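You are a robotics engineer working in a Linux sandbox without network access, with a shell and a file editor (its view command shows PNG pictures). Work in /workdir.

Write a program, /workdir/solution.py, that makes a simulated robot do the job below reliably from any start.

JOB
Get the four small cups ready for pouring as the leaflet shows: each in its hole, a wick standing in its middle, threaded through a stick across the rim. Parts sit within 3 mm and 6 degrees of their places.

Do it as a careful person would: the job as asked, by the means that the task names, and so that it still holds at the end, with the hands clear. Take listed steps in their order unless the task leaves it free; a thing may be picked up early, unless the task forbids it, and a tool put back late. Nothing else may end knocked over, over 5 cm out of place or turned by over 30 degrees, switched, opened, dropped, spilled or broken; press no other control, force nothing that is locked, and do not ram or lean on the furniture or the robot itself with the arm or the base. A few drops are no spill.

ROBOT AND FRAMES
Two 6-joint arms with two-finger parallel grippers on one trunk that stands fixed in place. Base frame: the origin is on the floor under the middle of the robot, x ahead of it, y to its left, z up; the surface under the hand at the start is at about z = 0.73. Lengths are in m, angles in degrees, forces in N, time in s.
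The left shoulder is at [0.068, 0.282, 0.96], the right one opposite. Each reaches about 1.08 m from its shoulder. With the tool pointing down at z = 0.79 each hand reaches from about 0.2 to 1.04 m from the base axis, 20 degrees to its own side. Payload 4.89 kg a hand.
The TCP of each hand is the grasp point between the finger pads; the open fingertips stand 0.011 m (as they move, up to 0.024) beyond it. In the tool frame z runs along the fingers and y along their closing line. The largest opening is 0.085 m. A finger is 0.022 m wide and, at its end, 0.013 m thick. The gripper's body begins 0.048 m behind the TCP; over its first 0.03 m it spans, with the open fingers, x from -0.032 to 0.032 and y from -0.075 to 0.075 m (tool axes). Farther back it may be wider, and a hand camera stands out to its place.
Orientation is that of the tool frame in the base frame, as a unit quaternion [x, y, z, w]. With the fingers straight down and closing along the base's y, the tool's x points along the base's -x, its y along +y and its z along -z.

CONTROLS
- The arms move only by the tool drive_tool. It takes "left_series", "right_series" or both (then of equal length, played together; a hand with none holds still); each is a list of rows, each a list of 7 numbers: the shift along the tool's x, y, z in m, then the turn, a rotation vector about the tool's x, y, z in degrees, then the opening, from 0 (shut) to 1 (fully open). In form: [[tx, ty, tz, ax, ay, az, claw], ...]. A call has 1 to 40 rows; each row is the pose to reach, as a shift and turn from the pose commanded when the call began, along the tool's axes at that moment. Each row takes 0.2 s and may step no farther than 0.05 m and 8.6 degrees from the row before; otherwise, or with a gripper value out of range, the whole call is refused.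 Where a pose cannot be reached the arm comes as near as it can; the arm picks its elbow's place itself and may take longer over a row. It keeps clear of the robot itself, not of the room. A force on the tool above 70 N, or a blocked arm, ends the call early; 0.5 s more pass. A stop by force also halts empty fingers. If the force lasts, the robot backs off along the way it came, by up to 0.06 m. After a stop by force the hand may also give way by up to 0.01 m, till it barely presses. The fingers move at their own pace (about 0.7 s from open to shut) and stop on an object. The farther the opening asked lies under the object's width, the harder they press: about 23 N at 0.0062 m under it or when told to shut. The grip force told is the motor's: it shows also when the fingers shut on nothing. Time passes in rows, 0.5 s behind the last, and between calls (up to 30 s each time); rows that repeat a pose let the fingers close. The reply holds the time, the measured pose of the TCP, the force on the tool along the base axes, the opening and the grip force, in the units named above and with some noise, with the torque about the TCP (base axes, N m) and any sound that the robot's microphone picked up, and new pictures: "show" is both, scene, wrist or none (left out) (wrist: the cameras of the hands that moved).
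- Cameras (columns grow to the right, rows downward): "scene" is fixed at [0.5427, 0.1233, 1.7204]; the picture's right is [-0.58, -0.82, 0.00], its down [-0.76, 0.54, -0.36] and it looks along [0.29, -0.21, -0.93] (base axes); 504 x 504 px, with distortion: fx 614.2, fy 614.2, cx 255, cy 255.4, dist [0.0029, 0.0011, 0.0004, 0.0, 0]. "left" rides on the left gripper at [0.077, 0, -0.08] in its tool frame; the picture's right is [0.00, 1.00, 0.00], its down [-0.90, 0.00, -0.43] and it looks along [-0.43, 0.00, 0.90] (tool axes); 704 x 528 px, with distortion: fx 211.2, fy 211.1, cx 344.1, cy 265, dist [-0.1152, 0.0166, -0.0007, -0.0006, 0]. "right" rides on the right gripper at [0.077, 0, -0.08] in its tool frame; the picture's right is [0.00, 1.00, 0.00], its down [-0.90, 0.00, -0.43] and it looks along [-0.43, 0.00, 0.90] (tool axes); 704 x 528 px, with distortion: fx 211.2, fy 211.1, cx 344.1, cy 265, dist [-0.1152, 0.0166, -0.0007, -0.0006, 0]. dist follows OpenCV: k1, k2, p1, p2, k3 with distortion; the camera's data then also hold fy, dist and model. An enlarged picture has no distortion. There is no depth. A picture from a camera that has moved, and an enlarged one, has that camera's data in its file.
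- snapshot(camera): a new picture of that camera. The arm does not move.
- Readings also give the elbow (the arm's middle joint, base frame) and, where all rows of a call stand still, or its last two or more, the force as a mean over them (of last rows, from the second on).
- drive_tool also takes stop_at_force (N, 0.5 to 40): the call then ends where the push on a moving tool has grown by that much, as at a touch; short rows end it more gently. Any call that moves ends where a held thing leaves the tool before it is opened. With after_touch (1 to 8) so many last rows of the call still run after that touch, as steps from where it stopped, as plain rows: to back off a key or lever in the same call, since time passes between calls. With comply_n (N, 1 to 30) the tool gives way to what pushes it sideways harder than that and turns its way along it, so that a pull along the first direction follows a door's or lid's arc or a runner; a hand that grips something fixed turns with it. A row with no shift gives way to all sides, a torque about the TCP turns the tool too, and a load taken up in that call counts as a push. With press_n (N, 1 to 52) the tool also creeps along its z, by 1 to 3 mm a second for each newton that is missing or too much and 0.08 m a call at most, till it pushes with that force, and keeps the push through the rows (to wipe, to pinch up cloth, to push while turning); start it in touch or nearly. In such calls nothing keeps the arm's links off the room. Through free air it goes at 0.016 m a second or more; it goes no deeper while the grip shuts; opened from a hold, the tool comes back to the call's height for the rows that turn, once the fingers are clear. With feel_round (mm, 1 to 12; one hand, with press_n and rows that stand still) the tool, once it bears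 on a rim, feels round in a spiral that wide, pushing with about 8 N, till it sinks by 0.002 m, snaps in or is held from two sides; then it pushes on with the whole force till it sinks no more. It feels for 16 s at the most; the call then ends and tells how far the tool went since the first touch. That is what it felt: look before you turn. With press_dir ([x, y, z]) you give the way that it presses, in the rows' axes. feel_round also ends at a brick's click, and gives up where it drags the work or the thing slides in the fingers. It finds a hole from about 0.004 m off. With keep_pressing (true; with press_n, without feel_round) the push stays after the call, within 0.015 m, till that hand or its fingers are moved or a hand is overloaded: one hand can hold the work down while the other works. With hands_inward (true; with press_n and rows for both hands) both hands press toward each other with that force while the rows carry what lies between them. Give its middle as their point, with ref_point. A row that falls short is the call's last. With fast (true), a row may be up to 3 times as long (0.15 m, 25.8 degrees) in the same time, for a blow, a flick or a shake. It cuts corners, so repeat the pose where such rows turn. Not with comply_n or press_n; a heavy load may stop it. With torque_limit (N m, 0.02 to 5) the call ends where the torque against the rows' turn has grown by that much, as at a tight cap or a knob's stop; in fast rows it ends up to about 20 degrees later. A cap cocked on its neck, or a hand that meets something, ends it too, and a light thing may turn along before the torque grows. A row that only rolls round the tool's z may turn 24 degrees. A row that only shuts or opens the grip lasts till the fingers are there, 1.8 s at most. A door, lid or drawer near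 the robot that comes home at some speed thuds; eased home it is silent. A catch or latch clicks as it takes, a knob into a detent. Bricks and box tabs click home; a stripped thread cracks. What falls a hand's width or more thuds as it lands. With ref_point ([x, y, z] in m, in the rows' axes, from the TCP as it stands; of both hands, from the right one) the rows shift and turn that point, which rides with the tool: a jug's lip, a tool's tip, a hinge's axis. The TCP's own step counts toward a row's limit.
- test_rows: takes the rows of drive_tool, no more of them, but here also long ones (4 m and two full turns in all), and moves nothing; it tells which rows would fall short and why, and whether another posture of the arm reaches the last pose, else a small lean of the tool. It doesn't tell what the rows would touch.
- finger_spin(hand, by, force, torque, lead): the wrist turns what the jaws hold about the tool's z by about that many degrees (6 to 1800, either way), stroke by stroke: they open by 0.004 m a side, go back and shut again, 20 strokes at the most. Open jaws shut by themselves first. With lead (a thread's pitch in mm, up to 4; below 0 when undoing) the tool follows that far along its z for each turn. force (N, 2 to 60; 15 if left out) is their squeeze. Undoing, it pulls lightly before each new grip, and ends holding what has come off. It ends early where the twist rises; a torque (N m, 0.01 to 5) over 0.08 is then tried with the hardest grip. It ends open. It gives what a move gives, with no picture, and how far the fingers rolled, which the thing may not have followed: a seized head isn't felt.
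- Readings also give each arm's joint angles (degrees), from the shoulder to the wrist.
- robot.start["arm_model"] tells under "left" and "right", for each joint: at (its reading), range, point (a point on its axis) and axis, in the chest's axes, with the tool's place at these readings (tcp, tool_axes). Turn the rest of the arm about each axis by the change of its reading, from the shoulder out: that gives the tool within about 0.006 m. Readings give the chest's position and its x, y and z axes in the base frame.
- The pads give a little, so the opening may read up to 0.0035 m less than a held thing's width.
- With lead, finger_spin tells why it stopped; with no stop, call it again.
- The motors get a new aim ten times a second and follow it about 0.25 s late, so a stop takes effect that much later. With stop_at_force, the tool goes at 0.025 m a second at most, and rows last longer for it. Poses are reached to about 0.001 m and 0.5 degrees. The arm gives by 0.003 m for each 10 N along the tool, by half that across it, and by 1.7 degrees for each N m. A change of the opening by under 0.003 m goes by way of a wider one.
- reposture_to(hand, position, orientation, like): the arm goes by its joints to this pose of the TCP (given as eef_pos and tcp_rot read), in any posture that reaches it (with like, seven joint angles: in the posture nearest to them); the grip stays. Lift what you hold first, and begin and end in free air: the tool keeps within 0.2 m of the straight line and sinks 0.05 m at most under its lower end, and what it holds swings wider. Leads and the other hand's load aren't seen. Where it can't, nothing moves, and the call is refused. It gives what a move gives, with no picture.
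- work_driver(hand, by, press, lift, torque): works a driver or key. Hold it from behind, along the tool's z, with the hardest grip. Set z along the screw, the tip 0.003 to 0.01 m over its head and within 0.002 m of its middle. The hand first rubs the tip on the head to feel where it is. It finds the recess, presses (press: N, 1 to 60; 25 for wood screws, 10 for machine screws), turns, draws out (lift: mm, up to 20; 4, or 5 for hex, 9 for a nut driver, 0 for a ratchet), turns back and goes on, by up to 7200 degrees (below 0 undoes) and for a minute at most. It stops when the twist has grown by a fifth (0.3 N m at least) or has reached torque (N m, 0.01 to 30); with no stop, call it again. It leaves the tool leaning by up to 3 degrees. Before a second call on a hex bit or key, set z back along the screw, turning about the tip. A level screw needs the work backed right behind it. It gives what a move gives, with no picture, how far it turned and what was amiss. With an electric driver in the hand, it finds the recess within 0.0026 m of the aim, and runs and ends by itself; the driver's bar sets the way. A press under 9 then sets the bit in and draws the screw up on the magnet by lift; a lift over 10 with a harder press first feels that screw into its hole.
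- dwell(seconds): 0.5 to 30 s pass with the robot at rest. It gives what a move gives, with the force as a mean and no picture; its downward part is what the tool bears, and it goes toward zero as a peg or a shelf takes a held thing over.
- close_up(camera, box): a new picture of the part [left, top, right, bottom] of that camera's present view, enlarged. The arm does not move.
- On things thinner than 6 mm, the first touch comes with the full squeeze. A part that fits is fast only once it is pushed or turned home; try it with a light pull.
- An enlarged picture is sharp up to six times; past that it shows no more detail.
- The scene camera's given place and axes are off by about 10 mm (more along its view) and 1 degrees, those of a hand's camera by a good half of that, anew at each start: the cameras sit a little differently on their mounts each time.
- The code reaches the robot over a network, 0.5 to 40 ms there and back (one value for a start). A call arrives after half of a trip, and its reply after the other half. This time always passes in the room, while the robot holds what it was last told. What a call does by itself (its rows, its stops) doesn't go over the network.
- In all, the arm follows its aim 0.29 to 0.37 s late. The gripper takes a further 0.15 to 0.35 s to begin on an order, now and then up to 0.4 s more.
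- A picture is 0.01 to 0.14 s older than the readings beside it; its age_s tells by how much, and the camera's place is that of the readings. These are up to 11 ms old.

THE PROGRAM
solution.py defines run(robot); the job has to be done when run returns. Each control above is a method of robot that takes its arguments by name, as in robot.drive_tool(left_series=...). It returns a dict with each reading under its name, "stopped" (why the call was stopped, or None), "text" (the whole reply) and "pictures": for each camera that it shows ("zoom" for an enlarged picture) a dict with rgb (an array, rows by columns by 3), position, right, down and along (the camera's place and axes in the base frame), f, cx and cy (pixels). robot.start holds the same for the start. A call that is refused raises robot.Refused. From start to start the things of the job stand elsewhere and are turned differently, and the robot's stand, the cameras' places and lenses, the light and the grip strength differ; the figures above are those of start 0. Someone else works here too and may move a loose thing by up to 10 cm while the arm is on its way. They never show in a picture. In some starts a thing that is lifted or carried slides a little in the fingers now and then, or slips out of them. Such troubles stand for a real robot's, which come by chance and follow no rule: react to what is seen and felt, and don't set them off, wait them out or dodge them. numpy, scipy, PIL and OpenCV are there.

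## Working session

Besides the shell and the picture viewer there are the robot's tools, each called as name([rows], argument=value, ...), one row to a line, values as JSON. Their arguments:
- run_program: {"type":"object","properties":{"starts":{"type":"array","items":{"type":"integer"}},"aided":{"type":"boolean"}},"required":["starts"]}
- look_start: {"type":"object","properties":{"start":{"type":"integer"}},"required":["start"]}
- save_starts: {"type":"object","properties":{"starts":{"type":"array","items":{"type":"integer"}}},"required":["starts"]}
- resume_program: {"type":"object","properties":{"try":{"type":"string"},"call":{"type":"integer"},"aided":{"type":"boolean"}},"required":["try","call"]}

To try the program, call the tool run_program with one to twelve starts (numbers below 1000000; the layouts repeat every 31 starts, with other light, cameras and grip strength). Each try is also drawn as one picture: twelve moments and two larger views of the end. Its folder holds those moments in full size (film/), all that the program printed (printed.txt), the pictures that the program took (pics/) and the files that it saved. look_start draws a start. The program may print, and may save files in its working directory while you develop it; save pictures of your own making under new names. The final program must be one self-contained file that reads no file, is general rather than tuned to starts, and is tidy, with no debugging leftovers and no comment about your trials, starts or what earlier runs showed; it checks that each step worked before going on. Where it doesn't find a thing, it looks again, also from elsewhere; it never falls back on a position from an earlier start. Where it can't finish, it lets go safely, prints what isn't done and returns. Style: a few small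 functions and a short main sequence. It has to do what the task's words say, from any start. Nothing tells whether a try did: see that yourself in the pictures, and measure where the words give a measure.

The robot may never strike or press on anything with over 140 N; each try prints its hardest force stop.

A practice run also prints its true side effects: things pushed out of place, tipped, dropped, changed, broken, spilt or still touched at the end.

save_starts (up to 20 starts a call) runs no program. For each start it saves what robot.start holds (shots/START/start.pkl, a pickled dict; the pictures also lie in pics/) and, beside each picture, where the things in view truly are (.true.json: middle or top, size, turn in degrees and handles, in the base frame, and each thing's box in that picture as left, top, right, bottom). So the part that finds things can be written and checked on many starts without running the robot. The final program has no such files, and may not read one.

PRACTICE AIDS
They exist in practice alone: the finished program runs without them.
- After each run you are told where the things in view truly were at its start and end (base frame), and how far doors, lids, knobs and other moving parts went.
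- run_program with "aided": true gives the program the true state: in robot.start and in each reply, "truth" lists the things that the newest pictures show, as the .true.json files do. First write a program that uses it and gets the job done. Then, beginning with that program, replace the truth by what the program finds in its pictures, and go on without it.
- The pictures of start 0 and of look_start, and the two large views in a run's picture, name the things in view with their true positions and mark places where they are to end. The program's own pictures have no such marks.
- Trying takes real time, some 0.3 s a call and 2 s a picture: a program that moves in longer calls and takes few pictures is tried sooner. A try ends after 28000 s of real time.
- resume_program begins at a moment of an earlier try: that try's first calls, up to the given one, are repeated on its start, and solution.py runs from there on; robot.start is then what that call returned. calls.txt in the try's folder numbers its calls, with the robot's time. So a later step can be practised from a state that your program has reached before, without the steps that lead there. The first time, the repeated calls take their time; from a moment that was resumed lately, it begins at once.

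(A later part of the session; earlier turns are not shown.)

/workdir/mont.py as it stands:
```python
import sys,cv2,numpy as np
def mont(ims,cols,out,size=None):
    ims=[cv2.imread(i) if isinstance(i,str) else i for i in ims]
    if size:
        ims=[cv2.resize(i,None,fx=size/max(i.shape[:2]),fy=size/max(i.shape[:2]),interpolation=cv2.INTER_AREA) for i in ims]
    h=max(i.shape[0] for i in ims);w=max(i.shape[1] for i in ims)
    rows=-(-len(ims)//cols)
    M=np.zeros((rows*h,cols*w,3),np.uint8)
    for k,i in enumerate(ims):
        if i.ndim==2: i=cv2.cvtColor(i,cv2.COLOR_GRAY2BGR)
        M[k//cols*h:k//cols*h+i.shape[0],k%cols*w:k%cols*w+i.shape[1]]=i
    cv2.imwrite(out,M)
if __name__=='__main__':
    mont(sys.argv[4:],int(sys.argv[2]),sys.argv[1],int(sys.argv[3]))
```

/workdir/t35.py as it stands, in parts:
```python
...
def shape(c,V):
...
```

run_program(starts=[1030,1031,1032,1033,1034,1035,1036,1037,1038,1039,1040,1041])

```text
start 1030: the program ran to its end; ended at 749 s after 415 calls; force stops 0; side effects: none; picture: runs/033_start1030/film.png
truly, at the start (base frame, m): small paper cup middle [0.845, -0.047, 0.77], turned 0.0 degrees; long wick middle [0.72, 0.245, 0.784], turned 0.0 degrees; drilled craft stick middle [0.679, -0.308, 0.74], turned 175.0 degrees; small paper cup middle [0.845, 0.119, 0.77], turned 40.0 degrees; long wick middle [0.763, 0.197, 0.784], turned 0.0 degrees; drilled craft stick middle [0.693, -0.258, 0.74], turned -17.0 degrees; small paper cup middle [0.923, -0.142, 0.761], turned -113.0 degrees; long wick middle [0.806, 0.245, 0.784], turned 0.0 degrees; drilled craft stick middle [0.917, -0.279, 0.732], turned -106.0 degrees; small paper cup middle [0.845, 0.036, 0.77], turned 120.0 degrees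; long wick middle [0.849, 0.197, 0.784], turned 0.0 degrees; drilled craft stick middle [0.895, -0.245, 0.739], turned 48.0 degrees; polka dot cup holder middle [0.737, -0.005, 0.753], turned -90.0 degrees; cup board middle [0.785, -0.02, 0.74], turned -90.0 degrees
truly, at the end (base frame, m): small paper cup middle [0.738, 0.119, 0.778], turned 18.0 degrees; long wick middle [0.737, 0.119, 0.797], turned -12.0 degrees; drilled craft stick middle [0.737, 0.118, 0.811], turned 180.0 degrees; small paper cup middle [0.736, 0.037, 0.778], turned 43.0 degrees; long wick middle [0.736, 0.036, 0.797], turned -12.0 degrees; drilled craft stick middle [0.738, 0.036, 0.811], turned 0.0 degrees; small paper cup middle [0.736, -0.046, 0.778], turned -99.0 degrees; long wick middle [0.737, -0.13, 0.797], turned -27.0 degrees; drilled craft stick middle [0.738, -0.13, 0.811], turned -180.0 degrees; small paper cup middle [0.738, -0.128, 0.778], turned 106.0 degrees; long wick middle [0.737, -0.045, 0.797], turned -12.0 degrees; drilled craft stick middle [0.738, -0.045, 0.811], turned 0.0 degrees; door middle [0.05, -0.672, 0.999], turned to 0.0 degrees (shut 0.0, open 100.0)
truly, parts that move: door turns from 0 (shut) to 100 (open) degrees: 0 at the start, 0 to 0 on the way, 0 at the end

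start 1031: the program ran to its end; ended at 732 s after 405 calls; force stops 0; side effects: none; picture: runs/033_start1031/film.png
truly, at the start (base frame, m): small paper cup middle [0.845, -0.046, 0.77], turned 0.0 degrees; long wick middle [0.72, 0.245, 0.784], turned 0.0 degrees; drilled craft stick middle [0.666, -0.28, 0.736], turned 79.0 degrees; small paper cup middle [0.845, 0.12, 0.77], turned 40.0 degrees; long wick middle [0.763, 0.197, 0.784], turned 0.0 degrees; drilled craft stick middle [0.898, -0.263, 0.738], turned -107.0 degrees; small paper cup middle [0.888, -0.148, 0.77], turned 72.0 degrees; long wick middle [0.806, 0.245, 0.784], turned 0.0 degrees; drilled craft stick middle [0.889, -0.331, 0.738], turned -10.0 degrees; small paper cup middle [0.845, 0.037, 0.77], turned 120.0 degrees; long wick middle [0.849, 0.197, 0.784], turned 0.0 degrees; drilled craft stick middle [0.857, -0.26, 0.752], turned -90.0 degrees; polka dot cup holder middle [0.737, -0.005, 0.753], turned -90.0 degrees; cup board middle [0.785, -0.02, 0.74], turned -90.0 degrees
truly, at the end (base frame, m): small paper cup middle [0.736, 0.119, 0.778], turned 20.0 degrees; long wick middle [0.736, 0.12, 0.797], turned -12.0 degrees; drilled craft stick middle [0.736, 0.036, 0.811], turned 0.0 degrees; small paper cup middle [0.737, 0.036, 0.778], turned 40.0 degrees; long wick middle [0.737, 0.036, 0.797], turned -12.0 degrees; drilled craft stick middle [0.737, -0.047, 0.811], turned -180.0 degrees; small paper cup middle [0.737, -0.046, 0.778], turned 88.0 degrees; long wick middle [0.737, -0.045, 0.797], turned -12.0 degrees; drilled craft stick middle [0.736, -0.13, 0.811], turned 0.0 degrees; small paper cup middle [0.737, -0.13, 0.778], turned 106.0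 degrees; long wick middle [0.736, -0.13, 0.797], turned -26.0 degrees; drilled craft stick middle [0.737, 0.119, 0.811], turned -179.0 degrees; door middle [0.05, -0.672, 0.999], turned to 0.0 degrees (shut 0.0, open 100.0)
truly, parts that move: door turns from 0 (shut) to 100 (open) degrees: 0 at the start, 0 to 0 on the way, 0 at the end

start 1032: the program ran to its end; ended at 754 s after 409 calls; force stops 0; side effects: none; picture: runs/033_start1032/film.png
truly, at the start (base frame, m): small paper cup middle [0.931, 0.016, 0.761], turned 93.0 degrees; long wick middle [0.72, 0.295, 0.784], turned 0.0 degrees; drilled craft stick middle [0.699, -0.306, 0.737], turned -79.0 degrees; small paper cup middle [0.845, 0.17, 0.77], turned 40.0 degrees; long wick middle [0.763, 0.247, 0.784], turned 0.0 degrees; drilled craft stick middle [0.906, -0.29, 0.737], turned 116.0 degrees; small paper cup middle [0.858, -0.146, 0.77], turned 14.0 degrees; long wick middle [0.806, 0.295, 0.784], turned 0.0 degrees; drilled craft stick middle [0.853, -0.297, 0.737], turned -45.0 degrees; small paper cup middle [0.845, 0.087, 0.77], turned 120.0 degrees; long wick middle [0.849, 0.247, 0.784], turned 0.0 degrees; drilled craft stick middle [0.935, -0.169, 0.732], turned 69.0 degrees; polka dot cup holder middle [0.737, 0.045, 0.753], turned -90.0 degrees; cup board middle [0.785, 0.03, 0.74], turned -90.0 degrees
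truly, at the end (base frame, m): small paper cup middle [0.738, 0.169, 0.778], turned 97.0 degrees; long wick middle [0.737, 0.169, 0.797], turned 3.0 degrees; drilled craft stick middle [0.737, 0.085, 0.811], turned -1.0 degrees; small paper cup middle [0.737, 0.087, 0.778], turned 41.0 degrees; long wick middle [0.737, -0.08, 0.797], turned -11.0 degrees; drilled craft stick middle [0.737, -0.08, 0.811], turned -179.0 degrees; small paper cup middle [0.737, 0.003, 0.778], turned 30.0 degrees; long wick middle [0.737, 0.087, 0.797], turned -11.0 degrees; drilled craft stick middle [0.737, 0.17, 0.811], turned 0.0 degrees; small paper cup middle [0.737, -0.08, 0.778], turned 123.0 degrees; long wick middle [0.736, 0.003, 0.797], turned -12.0 degrees; drilled craft stick middle [0.738, 0.003, 0.811], turned 0.0 degrees; door middle [0.05, -0.622, 0.999], turned to 0.0 degrees (shut 0.0, open 100.0)
truly, parts that move: door turns from 0 (shut) to 100 (open) degrees: 0 at the start, 0 to 0 on the way, 0 at the end

start 1033: the program ran to its end; ended at 813 s after 455 calls; force stops 0; side effects: none; picture: runs/033_start1033/film.png
truly, at the start (base frame, m): small paper cup middle [0.845, -0.046, 0.77], turned 0.0 degrees; long wick middle [0.72, 0.245, 0.784], turned 0.0 degrees; drilled craft stick middle [0.664, -0.339, 0.732], turned 92.0 degrees; small paper cup middle [0.845, 0.12, 0.77], turned 40.0 degrees; long wick middle [0.763, 0.197, 0.784], turned 0.0 degrees; drilled craft stick middle [0.75, -0.341, 0.737], turned 160.0 degrees; small paper cup middle [0.845, -0.129, 0.77], turned 80.0 degrees; long wick middle [0.806, 0.245, 0.784], turned 0.0 degrees; drilled craft stick middle [0.893, -0.262, 0.74], turned 153.0 degrees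; small paper cup middle [0.845, 0.037, 0.77], turned 120.0 degrees; long wick middle [0.849, 0.197, 0.784], turned 0.0 degrees; drilled craft stick middle [0.92, -0.166, 0.732], turned -77.0 degrees; polka dot cup holder middle [0.737, -0.005, 0.753], turned -90.0 degrees; cup board middle [0.785, -0.02, 0.74], turned -90.0 degrees
truly, at the end (base frame, m): small paper cup middle [0.736, 0.12, 0.778], turned 17.0 degrees; long wick middle [0.736, 0.12, 0.797], turned -12.0 degrees; drilled craft stick middle [0.736, 0.037, 0.811], turned -1.0 degrees; small paper cup middle [0.736, 0.037, 0.778], turned 43.0 degrees; long wick middle [0.737, -0.046, 0.797], turned -12.0 degrees; drilled craft stick middle [0.737, 0.12, 0.811], turned -180.0 degrees; small paper cup middle [0.736, -0.047, 0.778], turned 95.0 degrees; long wick middle [0.736, 0.037, 0.797], turned -12.0 degrees; drilled craft stick middle [0.738, -0.046, 0.811], turned 180.0 degrees; small paper cup middle [0.737, -0.129, 0.778], turned 106.0 degrees; long wick middle [0.737, -0.129, 0.797], turned -27.0 degrees; drilled craft stick middle [0.736, -0.129, 0.811], turned 180.0 degrees; door middle [0.05, -0.672, 0.999], turned to 0.0 degrees (shut 0.0, open 100.0)
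truly, parts that move: door turns from 0 (shut) to 100 (open) degrees: 0 at the start, 0 to 0 on the way, 0 at the end

start 1034: the program ran to its end; ended at 818 s after 432 calls; force stops 0; side effects: none; picture: runs/033_start1034/film.png
truly, at the start (base frame, m): small paper cup middle [0.895, -0.146, 0.77], turned 0.0 degrees; long wick middle [0.77, 0.145, 0.784], turned 0.0 degrees; drilled craft stick middle [0.711, -0.371, 0.737], turned 49.0 degrees; small paper cup middle [0.895, 0.02, 0.77], turned 40.0 degrees; long wick middle [0.813, 0.097, 0.784], turned 0.0 degrees; drilled craft stick middle [0.958, -0.25, 0.732], turned -85.0 degrees; small paper cup middle [0.895, -0.229, 0.77], turned 80.0 degrees; long wick middle [0.856, 0.145, 0.784], turned 0.0 degrees; drilled craft stick middle [0.711, -0.437, 0.732], turned -104.0 degrees; small paper cup middle [0.895, -0.063, 0.77], turned 120.0 degrees; long wick middle [0.899, 0.097, 0.784], turned 0.0 degrees; drilled craft stick middle [0.999, -0.391, 0.732], turned -169.0 degrees; polka dot cup holder middle [0.787, -0.105, 0.753], turned -90.0 degrees
truly, at the end (base frame, m): small paper cup middle [0.787, 0.019, 0.778], turned 2.0 degrees; long wick middle [0.787, 0.02, 0.797], turned -11.0 degrees; drilled craft stick middle [0.787, 0.02, 0.811], turned 0.0 degrees; small paper cup middle [0.787, -0.065, 0.778], turned 41.0 degrees; long wick middle [0.787, -0.146, 0.797], turned -17.0 degrees; drilled craft stick middle [0.785, -0.229, 0.811], turned 180.0 degrees; small paper cup middle [0.787, -0.147, 0.778], turned 97.0 degrees; long wick middle [0.787, -0.063, 0.797], turned -12.0 degrees; drilled craft stick middle [0.787, -0.064, 0.811], turned -180.0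 degrees; small paper cup middle [0.787, -0.23, 0.778], turned 119.0 degrees; long wick middle [0.787, -0.23, 0.797], turned -27.0 degrees; drilled craft stick middle [0.788, -0.148, 0.811], turned -180.0 degrees

start 1035: the program ran to its end; ended at 982 s after 544 calls; force stops 0; side effects: none; picture: runs/033_start1035/film.png
truly, at the start (base frame, m): small paper cup middle [0.922, -0.01, 0.761], turned -1.0 degrees; long wick middle [0.72, 0.295, 0.784], turned 0.0 degrees; drilled craft stick middle [0.684, -0.299, 0.732], turned 10.0 degrees; small paper cup middle [0.831, 0.189, 0.77], turned 11.0 degrees; long wick middle [0.763, 0.247, 0.784], turned 0.0 degrees; drilled craft stick middle [0.791, -0.292, 0.737], turned -27.0 degrees; small paper cup middle [0.845, -0.079, 0.77], turned 80.0 degrees; long wick middle [0.806, 0.295, 0.784], turned 0.0 degrees; drilled craft stick middle [0.881, -0.193, 0.74], turned -167.0 degrees; small paper cup middle [0.904, 0.072, 0.767], turned -106.0 degrees; long wick middle [0.849, 0.247, 0.784], turned 0.0 degrees; drilled craft stick middle [0.885, -0.3, 0.737], turned -56.0 degrees; polka dot cup holder middle [0.737, 0.045, 0.753], turned -90.0 degrees; cup board middle [0.785, 0.03, 0.74], turned -90.0 degrees
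truly, at the end (base frame, m): small paper cup middle [0.737, 0.169, 0.778], turned -4.0 degrees; long wick middle [0.738, -0.079, 0.797], turned -12.0 degrees; drilled craft stick middle [0.738, 0.004, 0.811], turned 0.0 degrees; small paper cup middle [0.737, 0.086, 0.778], turned 24.0 degrees; long wick middle [0.737, 0.004, 0.797], turned -12.0 degrees; drilled craft stick middle [0.736, 0.087, 0.811], turned 0.0 degrees; small paper cup middle [0.737, 0.003, 0.778], turned 81.0 degrees; long wick middle [0.737, 0.087, 0.797], turned -12.0 degrees; drilled craft stick middle [0.737, -0.078, 0.811], turned -180.0 degrees; small paper cup middle [0.737, -0.08, 0.778], turned -107.0 degrees; long wick middle [0.737, 0.169, 0.797], turned 3.0 degrees; drilled craft stick middle [0.738, 0.169, 0.811], turned 0.0 degrees; door middle [0.05, -0.622, 0.999], turned to 0.0 degrees (shut 0.0, open 100.0)
truly, parts that move: door turns from 0 (shut) to 100 (open) degrees: 0 at the start, 0 to 0 on the way, 0 at the end
Looking again: the right hand was stopped: stopped in row 6 (right hand): the held thing left the tool; the commanded pose is now the measured one.
Looking again: the right hand was stopped: stopped in row 7 (right hand): the held thing left the tool; the commanded pose is now the measured one.

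start 1036: the program ran to its end; ended at 831 s after 460 calls; force stops 0; side effects: none; picture: runs/033_start1036/film.png
truly, at the start (base frame, m): small paper cup middle [0.845, 0.003, 0.77], turned 0.0 degrees; long wick middle [0.72, 0.295, 0.784], turned 0.0 degrees; drilled craft stick middle [0.677, -0.286, 0.732], turned -38.0 degrees; small paper cup middle [0.845, 0.169, 0.77], turned 40.0 degrees; long wick middle [0.763, 0.247, 0.784], turned 0.0 degrees; drilled craft stick middle [0.923, -0.084, 0.732], turned -93.0 degrees; small paper cup middle [0.857, -0.092, 0.77], turned -179.0 degrees; long wick middle [0.806, 0.295, 0.784], turned 0.0 degrees; drilled craft stick middle [0.907, -0.21, 0.738], turned 22.0 degrees; small paper cup middle [0.845, 0.086, 0.77], turned 120.0 degrees; long wick middle [0.849, 0.247, 0.784], turned 0.0 degrees; drilled craft stick middle [0.925, -0.326, 0.732], turned 71.0 degrees; polka dot cup holder middle [0.737, 0.045, 0.753], turned -90.0 degrees; cup board middle [0.785, 0.03, 0.74], turned -90.0 degrees
truly, at the end (base frame, m): small paper cup middle [0.737, 0.17, 0.778], turned 31.0 degrees; long wick middle [0.737, -0.08, 0.797], turned -11.0 degrees; drilled craft stick middle [0.738, 0.004, 0.811], turned 0.0 degrees; small paper cup middle [0.736, 0.087, 0.778], turned 40.0 degrees; long wick middle [0.736, 0.003, 0.797], turned -12.0 degrees; drilled craft stick middle [0.739, -0.081, 0.811], turned 180.0 degrees; small paper cup middle [0.737, 0.002, 0.778], turned -164.0 degrees; long wick middle [0.737, 0.17, 0.797], turned 3.0 degrees; drilled craft stick middle [0.736, 0.169, 0.811], turned 0.0 degrees; small paper cup middle [0.738, -0.08, 0.778], turned 124.0 degrees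; long wick middle [0.737, 0.087, 0.797], turned -12.0 degrees; drilled craft stick middle [0.738, 0.085, 0.811], turned 0.0 degrees; door middle [0.05, -0.622, 0.999], turned to 0.0 degrees (shut 0.0, open 100.0)
truly, parts that move: door turns from 0 (shut) to 100 (open) degrees: 0 at the start, 0 to 0 on the way, 0 at the end
Looking again: the orange cup is not where it was.

start 1037: the program ran to its end; ended at 1050 s after 564 calls; force stops 0; side effects: none; picture: runs/033_start1037/film.png
truly, at the start (base frame, m): small paper cup middle [0.895, -0.096, 0.77], turned 0.0 degrees; long wick middle [0.77, 0.195, 0.784], turned 0.0 degrees; drilled craft stick middle [0.741, -0.397, 0.737], turned -137.0 degrees; small paper cup middle [0.895, 0.07, 0.77], turned 40.0 degrees; long wick middle [0.813, 0.147, 0.784], turned 0.0 degrees; drilled craft stick middle [0.915, -0.369, 0.74], turned -7.0 degrees; small paper cup middle [0.954, -0.231, 0.767], turned 86.0 degrees; long wick middle [0.856, 0.195, 0.784], turned 0.0 degrees; drilled craft stick middle [0.859, -0.31, 0.752], turned -90.0 degrees; small paper cup middle [0.956, -0.019, 0.766], turned 78.0 degrees; long wick middle [0.899, 0.147, 0.784], turned 0.0 degrees; drilled craft stick middle [0.952, -0.308, 0.739], turned 19.0 degrees; polka dot cup holder middle [0.787, -0.055, 0.753], turned -90.0 degrees; cup board middle [0.835, -0.07, 0.74], turned -90.0 degrees
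truly, at the end (base frame, m): small paper cup middle [0.787, 0.069, 0.778], turned 15.0 degrees; long wick middle [0.787, 0.069, 0.797], turned -12.0 degrees; drilled craft stick middle [0.788, 0.069, 0.811], turned -180.0 degrees; small paper cup middle [0.787, -0.013, 0.778], turned 44.0 degrees; long wick middle [0.788, -0.179, 0.797], turned -26.0 degrees; drilled craft stick middle [0.788, -0.18, 0.811], turned 0.0 degrees; small paper cup middle [0.786, -0.096, 0.778], turned 95.0 degrees; long wick middle [0.786, -0.096, 0.797], turned -12.0 degrees; drilled craft stick middle [0.787, -0.014, 0.811], turned 180.0 degrees; small paper cup middle [0.788, -0.179, 0.778], turned 81.0 degrees; long wick middle [0.787, -0.013, 0.797], turned -13.0 degrees; drilled craft stick middle [0.786, -0.097, 0.811], turned -1.0 degrees; door middle [0.1, -0.722, 0.999], turned to 0.0 degrees (shut 0.0, open 100.0)
truly, parts that move: door turns from 0 (shut) to 100 (open) degrees: 0 at the start, 0 to 0 on the way, 0 at the end
Looking again: the right hand was stopped: stopped in row 7 (right hand): the held thing left the tool; the commanded pose is now the measured one.
Looking again: the blue cup is not where it was.

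start 1038: the program ran to its end; ended at 1084 s after 581 calls; force stops 0; side effects: none; picture: runs/033_start1038/film.png
truly, at the start (base frame, m): small paper cup middle [0.929, -0.202, 0.761], turned -89.0 degrees; long wick middle [0.72, 0.145, 0.784], turned 0.0 degrees; drilled craft stick middle [0.669, -0.396, 0.738], turned -57.0 degrees; small paper cup middle [0.845, 0.02, 0.77], turned 40.0 degrees; long wick middle [0.763, 0.097, 0.784], turned 0.0 degrees; drilled craft stick middle [0.939, -0.406, 0.732], turned 120.0 degrees; small paper cup middle [0.838, -0.197, 0.77], turned -166.0 degrees; long wick middle [0.806, 0.145, 0.784], turned 0.0 degrees; drilled craft stick middle [0.849, -0.449, 0.732], turned -17.0 degrees; small paper cup middle [0.884, -0.087, 0.77], turned 106.0 degrees; long wick middle [0.849, 0.097, 0.784], turned 0.0 degrees; drilled craft stick middle [0.9, -0.442, 0.737], turned -27.0 degrees; polka dot cup holder middle [0.737, -0.105, 0.753], turned -90.0 degrees; cup board middle [0.785, -0.12, 0.74], turned -90.0 degrees
truly, at the end (base frame, m): small paper cup middle [0.738, 0.019, 0.778], turned -73.0 degrees; long wick middle [0.737, 0.02, 0.797], turned -5.0 degrees; drilled craft stick middle [0.736, 0.019, 0.811], turned 0.0 degrees; small paper cup middle [0.736, -0.063, 0.778], turned 43.0 degrees; long wick middle [0.736, -0.062, 0.797], turned -4.0 degrees; drilled craft stick middle [0.737, -0.063, 0.811], turned -180.0 degrees; small paper cup middle [0.737, -0.146, 0.778], turned -149.0 degrees; long wick middle [0.736, -0.229, 0.797], turned -23.0 degrees; drilled craft stick middle [0.737, -0.229, 0.811], turned 0.0 degrees; small paper cup middle [0.736, -0.229, 0.778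], turned 121.0 degrees; long wick middle [0.737, -0.145, 0.797], turned -27.0 degrees; drilled craft stick middle [0.737, -0.146, 0.811], turned 0.0 degrees

start 1039: the program ran to its end; ended at 801 s after 450 calls; force stops 0; side effects: none; picture: runs/033_start1039/film.png
truly, at the start (base frame, m): small paper cup middle [0.845, -0.046, 0.77], turned 0.0 degrees; long wick middle [0.72, 0.245, 0.784], turned 0.0 degrees; drilled craft stick middle [0.713, -0.26, 0.752], turned -90.0 degrees; small paper cup middle [0.845, 0.12, 0.77], turned 40.0 degrees; long wick middle [0.763, 0.197, 0.784], turned 0.0 degrees; drilled craft stick middle [0.65, -0.342, 0.737], turned -147.0 degrees; small paper cup middle [0.877, -0.178, 0.77], turned 49.0 degrees; long wick middle [0.806, 0.245, 0.784], turned 0.0 degrees; drilled craft stick middle [0.668, -0.271, 0.738], turned 126.0 degrees; small paper cup middle [0.845, 0.037, 0.77], turned 120.0 degrees; long wick middle [0.849, 0.197, 0.784], turned 0.0 degrees; drilled craft stick middle [0.948, -0.331, 0.732], turned -74.0 degrees; polka dot cup holder middle [0.737, -0.005, 0.753], turned -90.0 degrees; cup board middle [0.785, -0.02, 0.74], turned -90.0 degrees
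truly, at the end (base frame, m): small paper cup middle [0.737, 0.119, 0.778], turned 17.0 degrees; long wick middle [0.736, -0.047, 0.797], turned -11.0 degrees; drilled craft stick middle [0.737, 0.12, 0.811], turned -180.0 degrees; small paper cup middle [0.737, 0.037, 0.778], turned 43.0 degrees; long wick middle [0.737, -0.128, 0.797], turned -26.0 degrees; drilled craft stick middle [0.738, -0.047, 0.811], turned -180.0 degrees; small paper cup middle [0.736, -0.047, 0.778], turned 64.0 degrees; long wick middle [0.737, 0.037, 0.797], turned -12.0 degrees; drilled craft stick middle [0.738, -0.129, 0.811], turned 180.0 degrees; small paper cup middle [0.736, -0.129, 0.778], turned 107.0 degrees; long wick middle [0.736, 0.12, 0.797], turned -11.0 degrees; drilled craft stick middle [0.737, 0.035, 0.811], turned 0.0 degrees; door middle [0.05, -0.672, 0.999], turned to 0.0 degrees (shut 0.0, open 100.0)
truly, parts that move: door turns from 0 (shut) to 100 (open) degrees: 0 at the start, 0 to 0 on the way, 0 at the end

start 1040: the program ran to its end; ended at 784 s after 422 calls; force stops 0; side effects: none; picture: runs/033_start1040/film.png
truly, at the start (base frame, m): small paper cup middle [0.895, -0.096, 0.77], turned 0.0 degrees; long wick middle [0.77, 0.195, 0.784], turned 0.0 degrees; drilled craft stick middle [0.762, -0.358, 0.74], turned -24.0 degrees; small paper cup middle [0.877, 0.063, 0.77], turned -5.0 degrees; long wick middle [0.813, 0.147, 0.784], turned 0.0 degrees; drilled craft stick middle [0.811, -0.31, 0.752], turned -90.0 degrees; small paper cup middle [0.939, -0.196, 0.77], turned -146.0 degrees; long wick middle [0.856, 0.195, 0.784], turned 0.0 degrees; drilled craft stick middle [0.909, -0.407, 0.737],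 turned -112.0 degrees; small paper cup middle [0.974, -0.063, 0.756], turned -68.0 degrees; long wick middle [0.899, 0.147, 0.784], turned 0.0 degrees; drilled craft stick middle [0.984, -0.382, 0.732], turned 71.0 degrees
truly, at the end (base frame, m): small paper cup middle [0.786, 0.069, 0.778], turned 14.0 degrees; long wick middle [0.786, 0.068, 0.797], turned -12.0 degrees; drilled craft stick middle [0.786, -0.18, 0.811], turned 0.0 degrees; small paper cup middle [0.788, -0.013, 0.778], turned -3.0 degrees; long wick middle [0.786, -0.178, 0.797], turned -27.0 degrees; drilled craft stick middle [0.787, -0.013, 0.811], turned -180.0 degrees; small paper cup middle [0.786, -0.096, 0.778], turned -130.0 degrees; long wick middle [0.786, -0.096, 0.797], turned -12.0 degrees; drilled craft stick middle [0.787, 0.069, 0.811], turned 180.0 degrees; small paper cup middle [0.787, -0.178, 0.778], turned 10.0 degrees; long wick middle [0.787, -0.013, 0.797], turned -12.0 degrees; drilled craft stick middle [0.787, -0.096, 0.811], turned 0.0 degrees; door middle [0.1, -0.722, 0.999], turned to 0.0 degrees (shut 0.0, open 100.0)
truly, parts that move: door turns from 0 (shut) to 100 (open) degrees: 0 at the start, 0 to 0 on the way, 0 at the end

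start 1041: the program ran to its end; ended at 1011 s after 532 calls; force stops 0; side effects: none; picture: runs/033_start1041/film.png
truly, at the start (base frame, m): small paper cup middle [0.845, -0.096, 0.77], turned 0.0 degrees; long wick middle [0.72, 0.195, 0.784], turned 0.0 degrees; drilled craft stick middle [0.71, -0.325, 0.742], turned -1.0 degrees; small paper cup middle [0.849, 0.045, 0.77], turned 105.0 degrees; long wick middle [0.763, 0.147, 0.784], turned 0.0 degrees; drilled craft stick middle [0.888, -0.271, 0.74], turned -22.0 degrees; small paper cup middle [0.845, -0.179, 0.77], turned 80.0 degrees; long wick middle [0.806, 0.195, 0.784], turned 0.0 degrees; drilled craft stick middle [0.709, -0.37, 0.74], turned -45.0 degrees; small paper cup middle [0.933, -0.101, 0.761], turned 90.0 degrees; long wick middle [0.849, 0.147, 0.784], turned 0.0 degrees; drilled craft stick middle [0.847, -0.426, 0.732], turned 5.0 degrees; polka dot cup holder middle [0.737, -0.055, 0.753], turned -90.0 degrees
truly, at the end (base frame, m): small paper cup middle [0.736, 0.07, 0.778], turned 3.0 degrees; long wick middle [0.738, -0.179, 0.797], turned -18.0 degrees; drilled craft stick middle [0.738, -0.18, 0.811], turned 0.0 degrees; small paper cup middle [0.737, -0.013, 0.778], turned 103.0 degrees; long wick middle [0.737, 0.071, 0.797], turned -12.0 degrees; drilled craft stick middle [0.738, 0.07, 0.811], turned 0.0 degrees; small paper cup middle [0.738, -0.096, 0.778], turned 96.0 degrees; long wick middle [0.738, -0.096, 0.797], turned -10.0 degrees; drilled craft stick middle [0.739, -0.096, 0.811], turned 0.0 degrees; small paper cup middle [0.737, -0.179, 0.778], turned 107.0 degrees; long wick middle [0.738, -0.013, 0.797], turned -4.0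 degrees; drilled craft stick middle [0.736, -0.013, 0.811], turned 0.0 degrees
Looking again: the left hand was stopped: stopped in row 10 (left hand): the held thing left the tool; the commanded pose is now the measured one.
```

```bash
cd /workdir; cat > chk33.py <<'E'
import numpy as np
R={1030:((737,-5),[(738,119),(736,37),(736,-46),(738,-128)],[(737,119),(736,36),(737,-130),(737,-45)],[(737,118),(738,36),(738,-130),(738,-45)]),
1031:((737,-5),[(736,119),(737,36),(737,-46),(737,-130)],[(736,120),(737,36),(737,-45),(736,-130)],[(736,36),(737,-47),(736,-130),(737,119)]),
1032:((737,45),[(738,169),(737,87),(737,3),(737,-80)],[(737,169),(737,-80),(737,87),(736,3)],[(737,85),(737,-80),(737,170),(738,3)]),
1033:((737,-5),[(736,120),(736,37),(736,-47),(737,-129)],[(736,120),(737,-46),(736,37),(737,-129)],[(736,37),(737,120),(738,-46),(736,-129)]),
1034:((787,-105),[(787,19),(787,-65),(787,-147),(787,-230)],[(787,20),(787,-146),(787,-63),(787,-230)],[(787,20),(785,-229),(787,-64),(788,-148)]),
1035:((737,45),[(737,169),(737,86),(737,3),(737,-80)],[(738,-79),(737,4),(737,87),(737,169)],[(738,4),(736,87),(737,-78),(738,169)]),
1036:((737,45),[(737,170),(736,87),(737,2),(738,-80)],[(737,-80),(736,3),(737,170),(737,87)],[(738,4),(739,-81),(736,169),(738,85)]),
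1037:((787,-55),[(787,69),(787,-13),(786,-96),(788,-179)],[(787,69),(788,-179),(786,-96),(787,-13)],[(788,69),(788,-180),(787,-14),(786,-97)]),
1038:((737,-105),[(738,19),(736,-63),(737,-146),(736,-229)],[(737,20),(736,-62),(736,-229),(737,-145)],[(736,19),(737,-63),(737,-229),(737,-146)]),
1039:((737,-5),[(737,119),(737,37),(736,-47),(736,-129)],[(736,-47),(737,-128),(737,37),(736,120)],[(737,120),(738,-47),(738,-129),(737,35)]),
1040:((787,-55),[(786,69),(788,-13),(786,-96),(787,-178)],[(786,68),(786,-178),(786,-96),(787,-13)],[(786,-180),(787,-13),(787,69),(787,-96)]),
1041:((737,-55),[(736,70),(737,-13),(738,-96),(737,-179)],[(738,-179),(737,71),(738,-96),(738,-13)],[(738,-180),(738,70),(739,-96),(736,-13)])}
A=[]
for s,(h,C,W,S) in R.items():
    H=np.array([[h[0],h[1]+d] for d in(124.5,41.5,-41.5,-124.5)]);C=np.array(C);W,S=(np.array(sorted(X,key=lambda p:-p[1])) for X in(W,S))
    n=lambda a,b:np.linalg.norm(a-b,axis=1)
    A.append([n(C,H),n(W,H),n(W,C),n(S,H),n(S,C)])
    print(s,'cup %.1f wick %.1f (to cup %.1f) stick %.1f (to cup %.1f)'%tuple(a.max() for a in A[-1]))
print(np.sqrt(np.mean(np.square(A),axis=(0,2))))
E
python3 chk33.py; ls runs/033_start1036/film; python3 - <<'E'
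from PIL import Image
im=Image.open('/workdir/runs/033_start1036/film.png');print(im.size)
E
```

```text
1030 cup 1.8 wick 1.5 (to cup 2.2) stick 1.8 (to cup 2.2)
1031 cup 1.1 wick 1.5 (to cup 1.0) stick 1.1 (to cup 1.0)
1032 cup 1.1 wick 1.1 (to cup 1.0) stick 1.5 (to cup 2.0)
1033 cup 1.1 wick 1.1 (to cup 1.4) stick 1.1 (to cup 2.2)
1034 cup 1.5 wick 0.5 (to cup 2.0) stick 2.1 (to cup 2.2)
1035 cup 0.5 wick 1.1 (to cup 1.4) stick 1.5 (to cup 2.0)
1036 cup 1.5 wick 1.1 (to cup 1.4) stick 2.5 (to cup 2.8)
1037 cup 1.1 wick 1.1 (to cup 0.0) stick 1.1 (to cup 1.0)
1038 cup 1.1 wick 1.8 (to cup 1.4) stick 1.1 (to cup 2.0)
1039 cup 1.1 wick 1.5 (to cup 1.4) stick 1.5 (to cup 2.0)
1040 cup 1.5 wick 1.8 (to cup 1.0) stick 1.1 (to cup 2.2)
1041 cup 1.1 wick 1.5 (to cup 1.4) stick 2.1 (to cup 2.0)
[0.94648472 1.         0.96824584 1.17260394 1.5       ]
00_0s.png
01_28s.png
02_52s.png
03_116s.png
04_147s.png
05_218s.png
06_275s.png
07_338s.png
08_419s.png
09_554s.png
10_687s.png
11_831s.png
(1280, 1000)
```

View /workdir/runs/033_start1036/film.png

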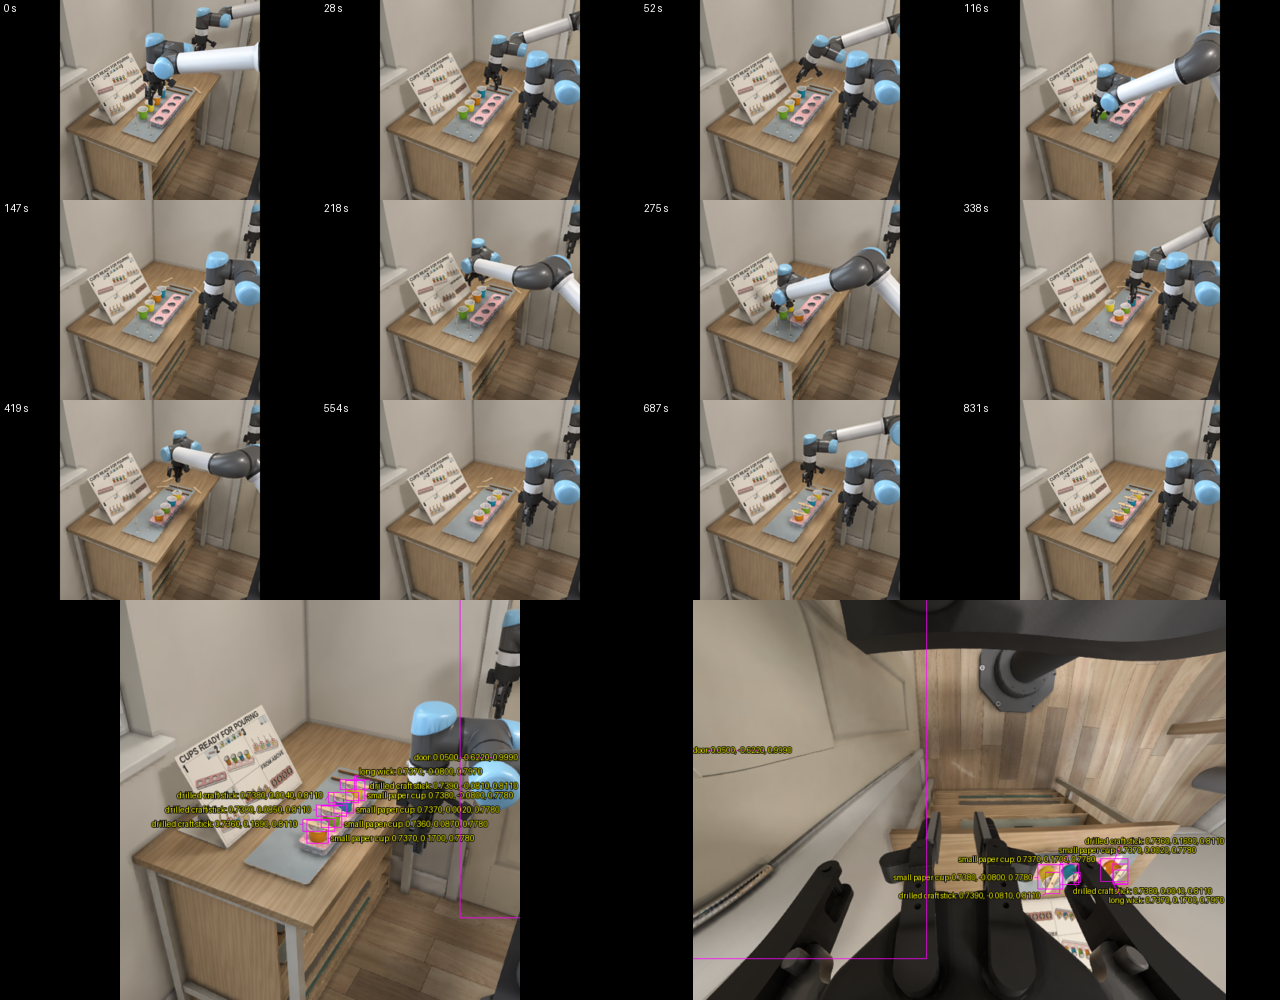

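```bash
cd /workdir; cat > endpics.py <<'E'
import glob,sys,cv2,numpy as np
rows=[]
for r in sys.argv[1:]:
    P=sorted(glob.glob(f'runs/{r}/pics/*zoom*.png'),key=lambda p:int(p.split('/')[-1].split('_')[0]))[-8:][::2]
    row=[]
    for p in P:
        im=cv2.imread(p);h,w=im.shape[:2];s=min(h,w);im=im[(h-s)//2:(h+s)//2,(w-s)//2:(w+s)//2];row.append(cv2.resize(im,(245,245),interpolation=cv2.INTER_AREA))
    row=np.hstack(row);cv2.putText(row,r[-4:],(4,22),0,0.8,(255,0,255),2);rows.append(row)
if len(rows)%2: rows.append(rows[0]*0)
cv2.imwrite('v/ends.png',np.vstack([np.hstack([a,np.zeros((245,12,3),np.uint8),b]) for a,b in zip(rows[::2],rows[1::2])]))
E
ls runs/033_start1036/pics | tail -4; python3 endpics.py $(ls runs | grep ^033)
```

```text
499_zoom.json
499_zoom.png
501_zoom.json
501_zoom.png
```

View /workdir/v/ends.png

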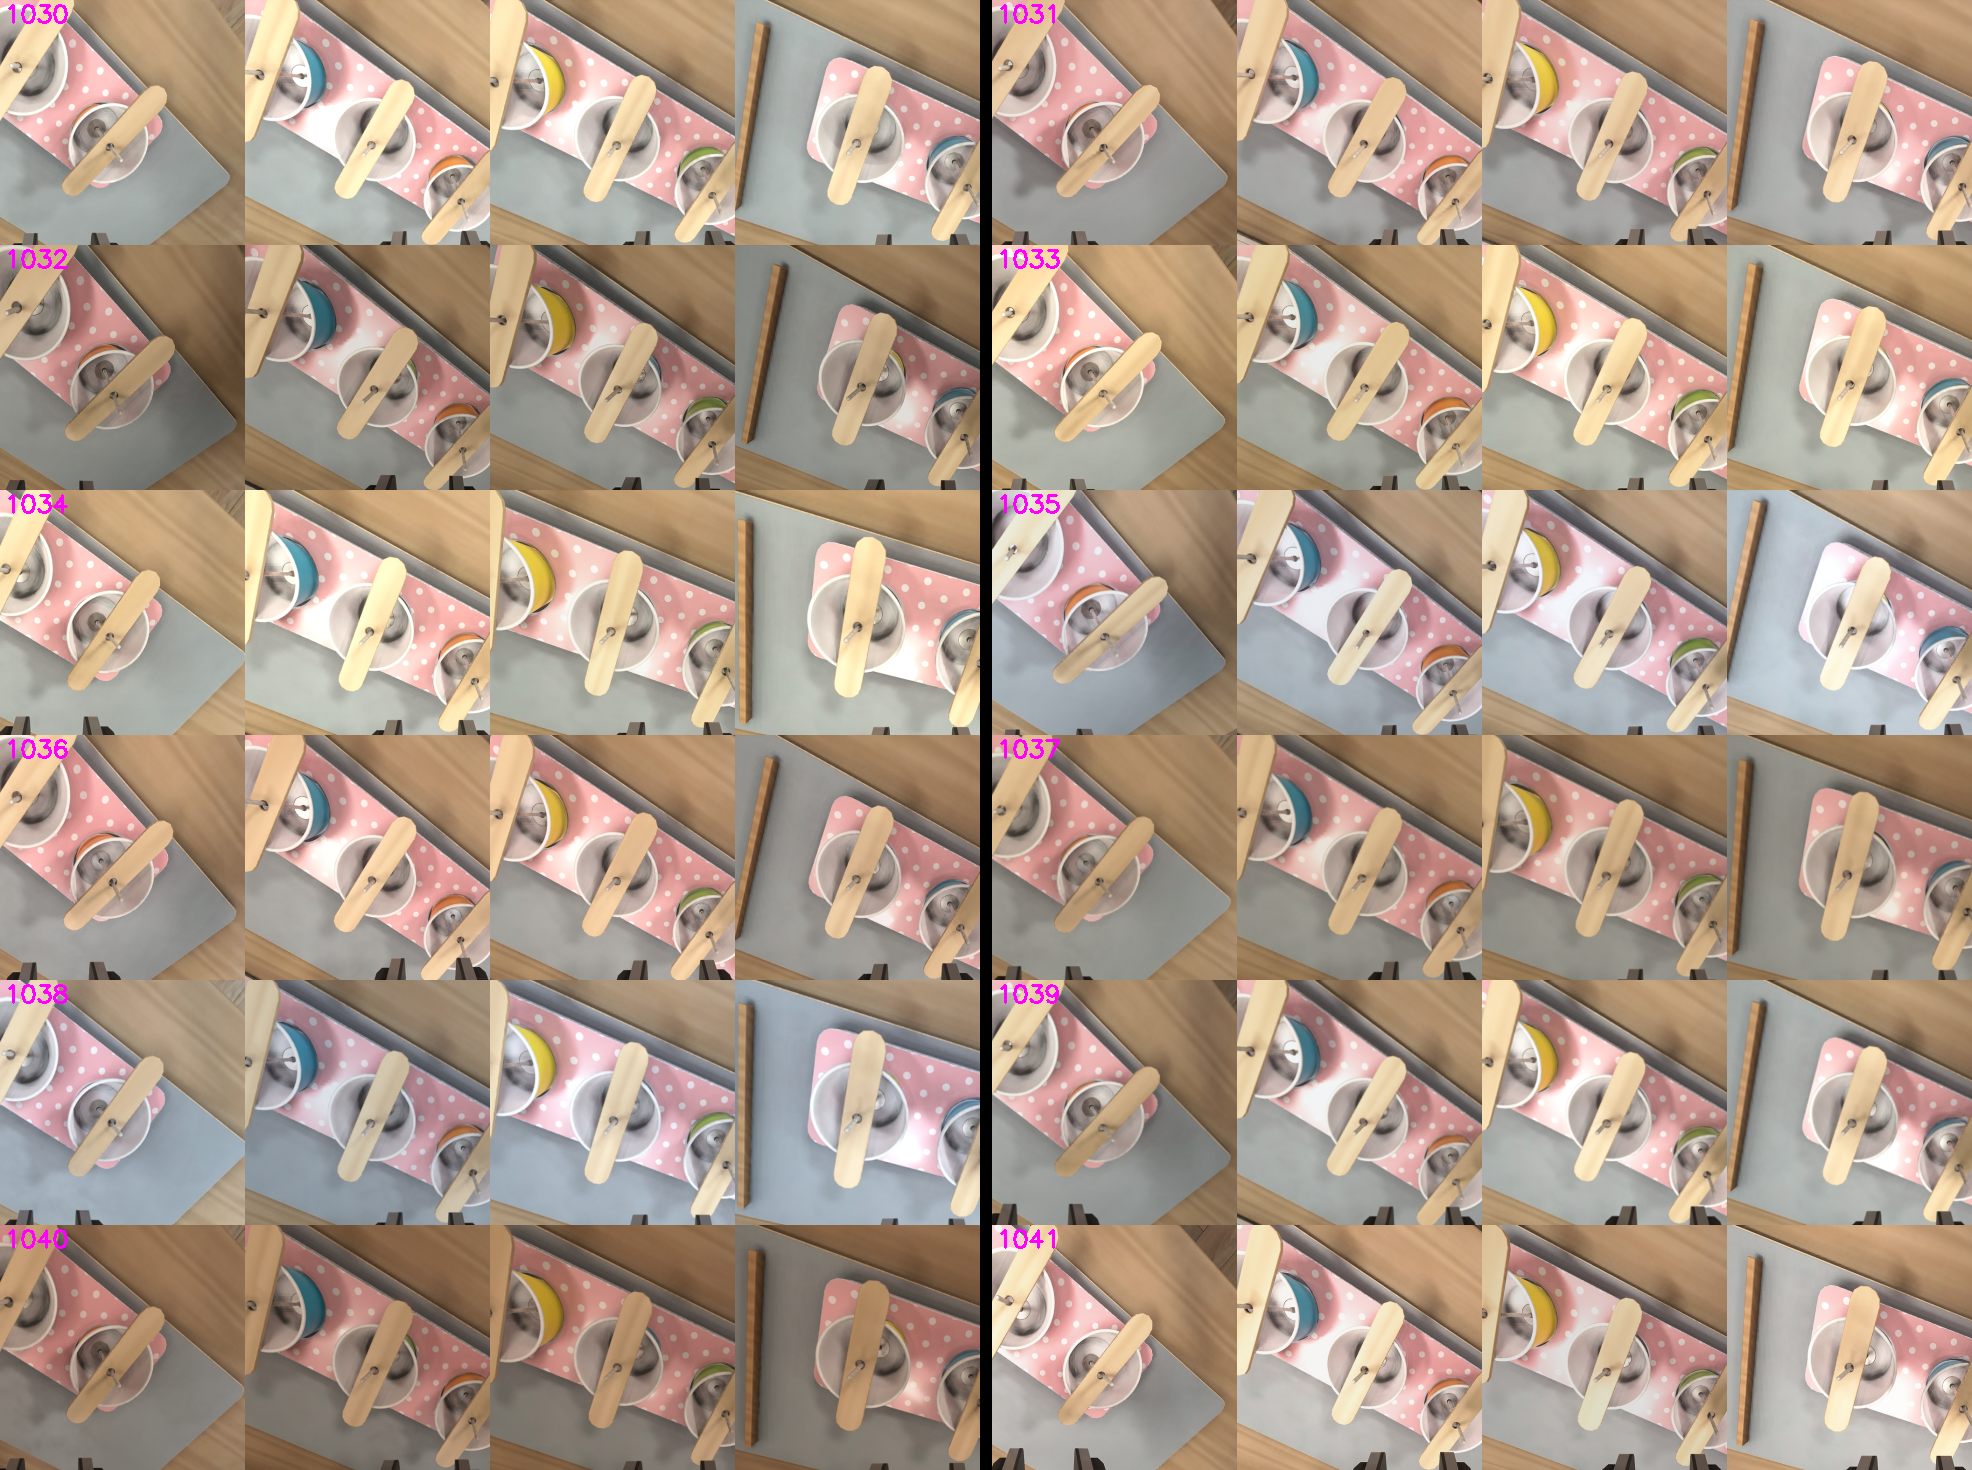

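```bash
cd /workdir; cmp solution.py final_b.py && echo same; for r in 1035 1037 1041; do echo == $r; grep -n "left the tool" runs/033_start$r/calls.txt | cut -c1-200 | head -12; done; sed -n 100,104p runs/033_start1035/calls.txt | cut -c1-250; cat pv.py
```

```text
same
== 1035
== 1037
== 1041
100 184.5 s drive_tool
101 187.2 s drive_tool
102 187.2 s close_up
103 190.0 s drive_tool
104 195.1 s drive_tool
import json,glob,os,sys,cv2,numpy as np
from mont import mont
run=sys.argv[1]
fs=sorted(glob.glob(f'runs/{run}/pics/*_zoom.json'),key=lambda f:int(os.path.basename(f).split('_')[0]))
T={int(l.split()[0]):float(l.split()[1]) for l in open(f'runs/{run}/calls.txt')}
num=lambda f:int(os.path.basename(f).split('_')[0])
if len(sys.argv)==4:
    for f in fs:
        n=num(f)
        if int(sys.argv[2])<=n<=int(sys.argv[3]):
            j=json.load(open(f));print(n,int(T.get(n-1,0)),np.round(np.array(j['position'])*1000).astype(int),int(j['f']),end=' | ')
else:
    ks=[k for a in sys.argv[4:] for k in (range(*map(int,a.split(':'))) if ':' in a else [int(a)])]
    ims=[]
    for f in fs:
        if num(f) in ks:
            im=cv2.imread(f[:-4]+'png');cv2.putText(im,'%d %ds'%(num(f),T.get(num(f)-1,0)),(8,50),0,1.8,(255,0,255),4);ims.append(im)
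    mont(ims,int(sys.argv[2]),'v/a.png',int(sys.argv[3]))
```

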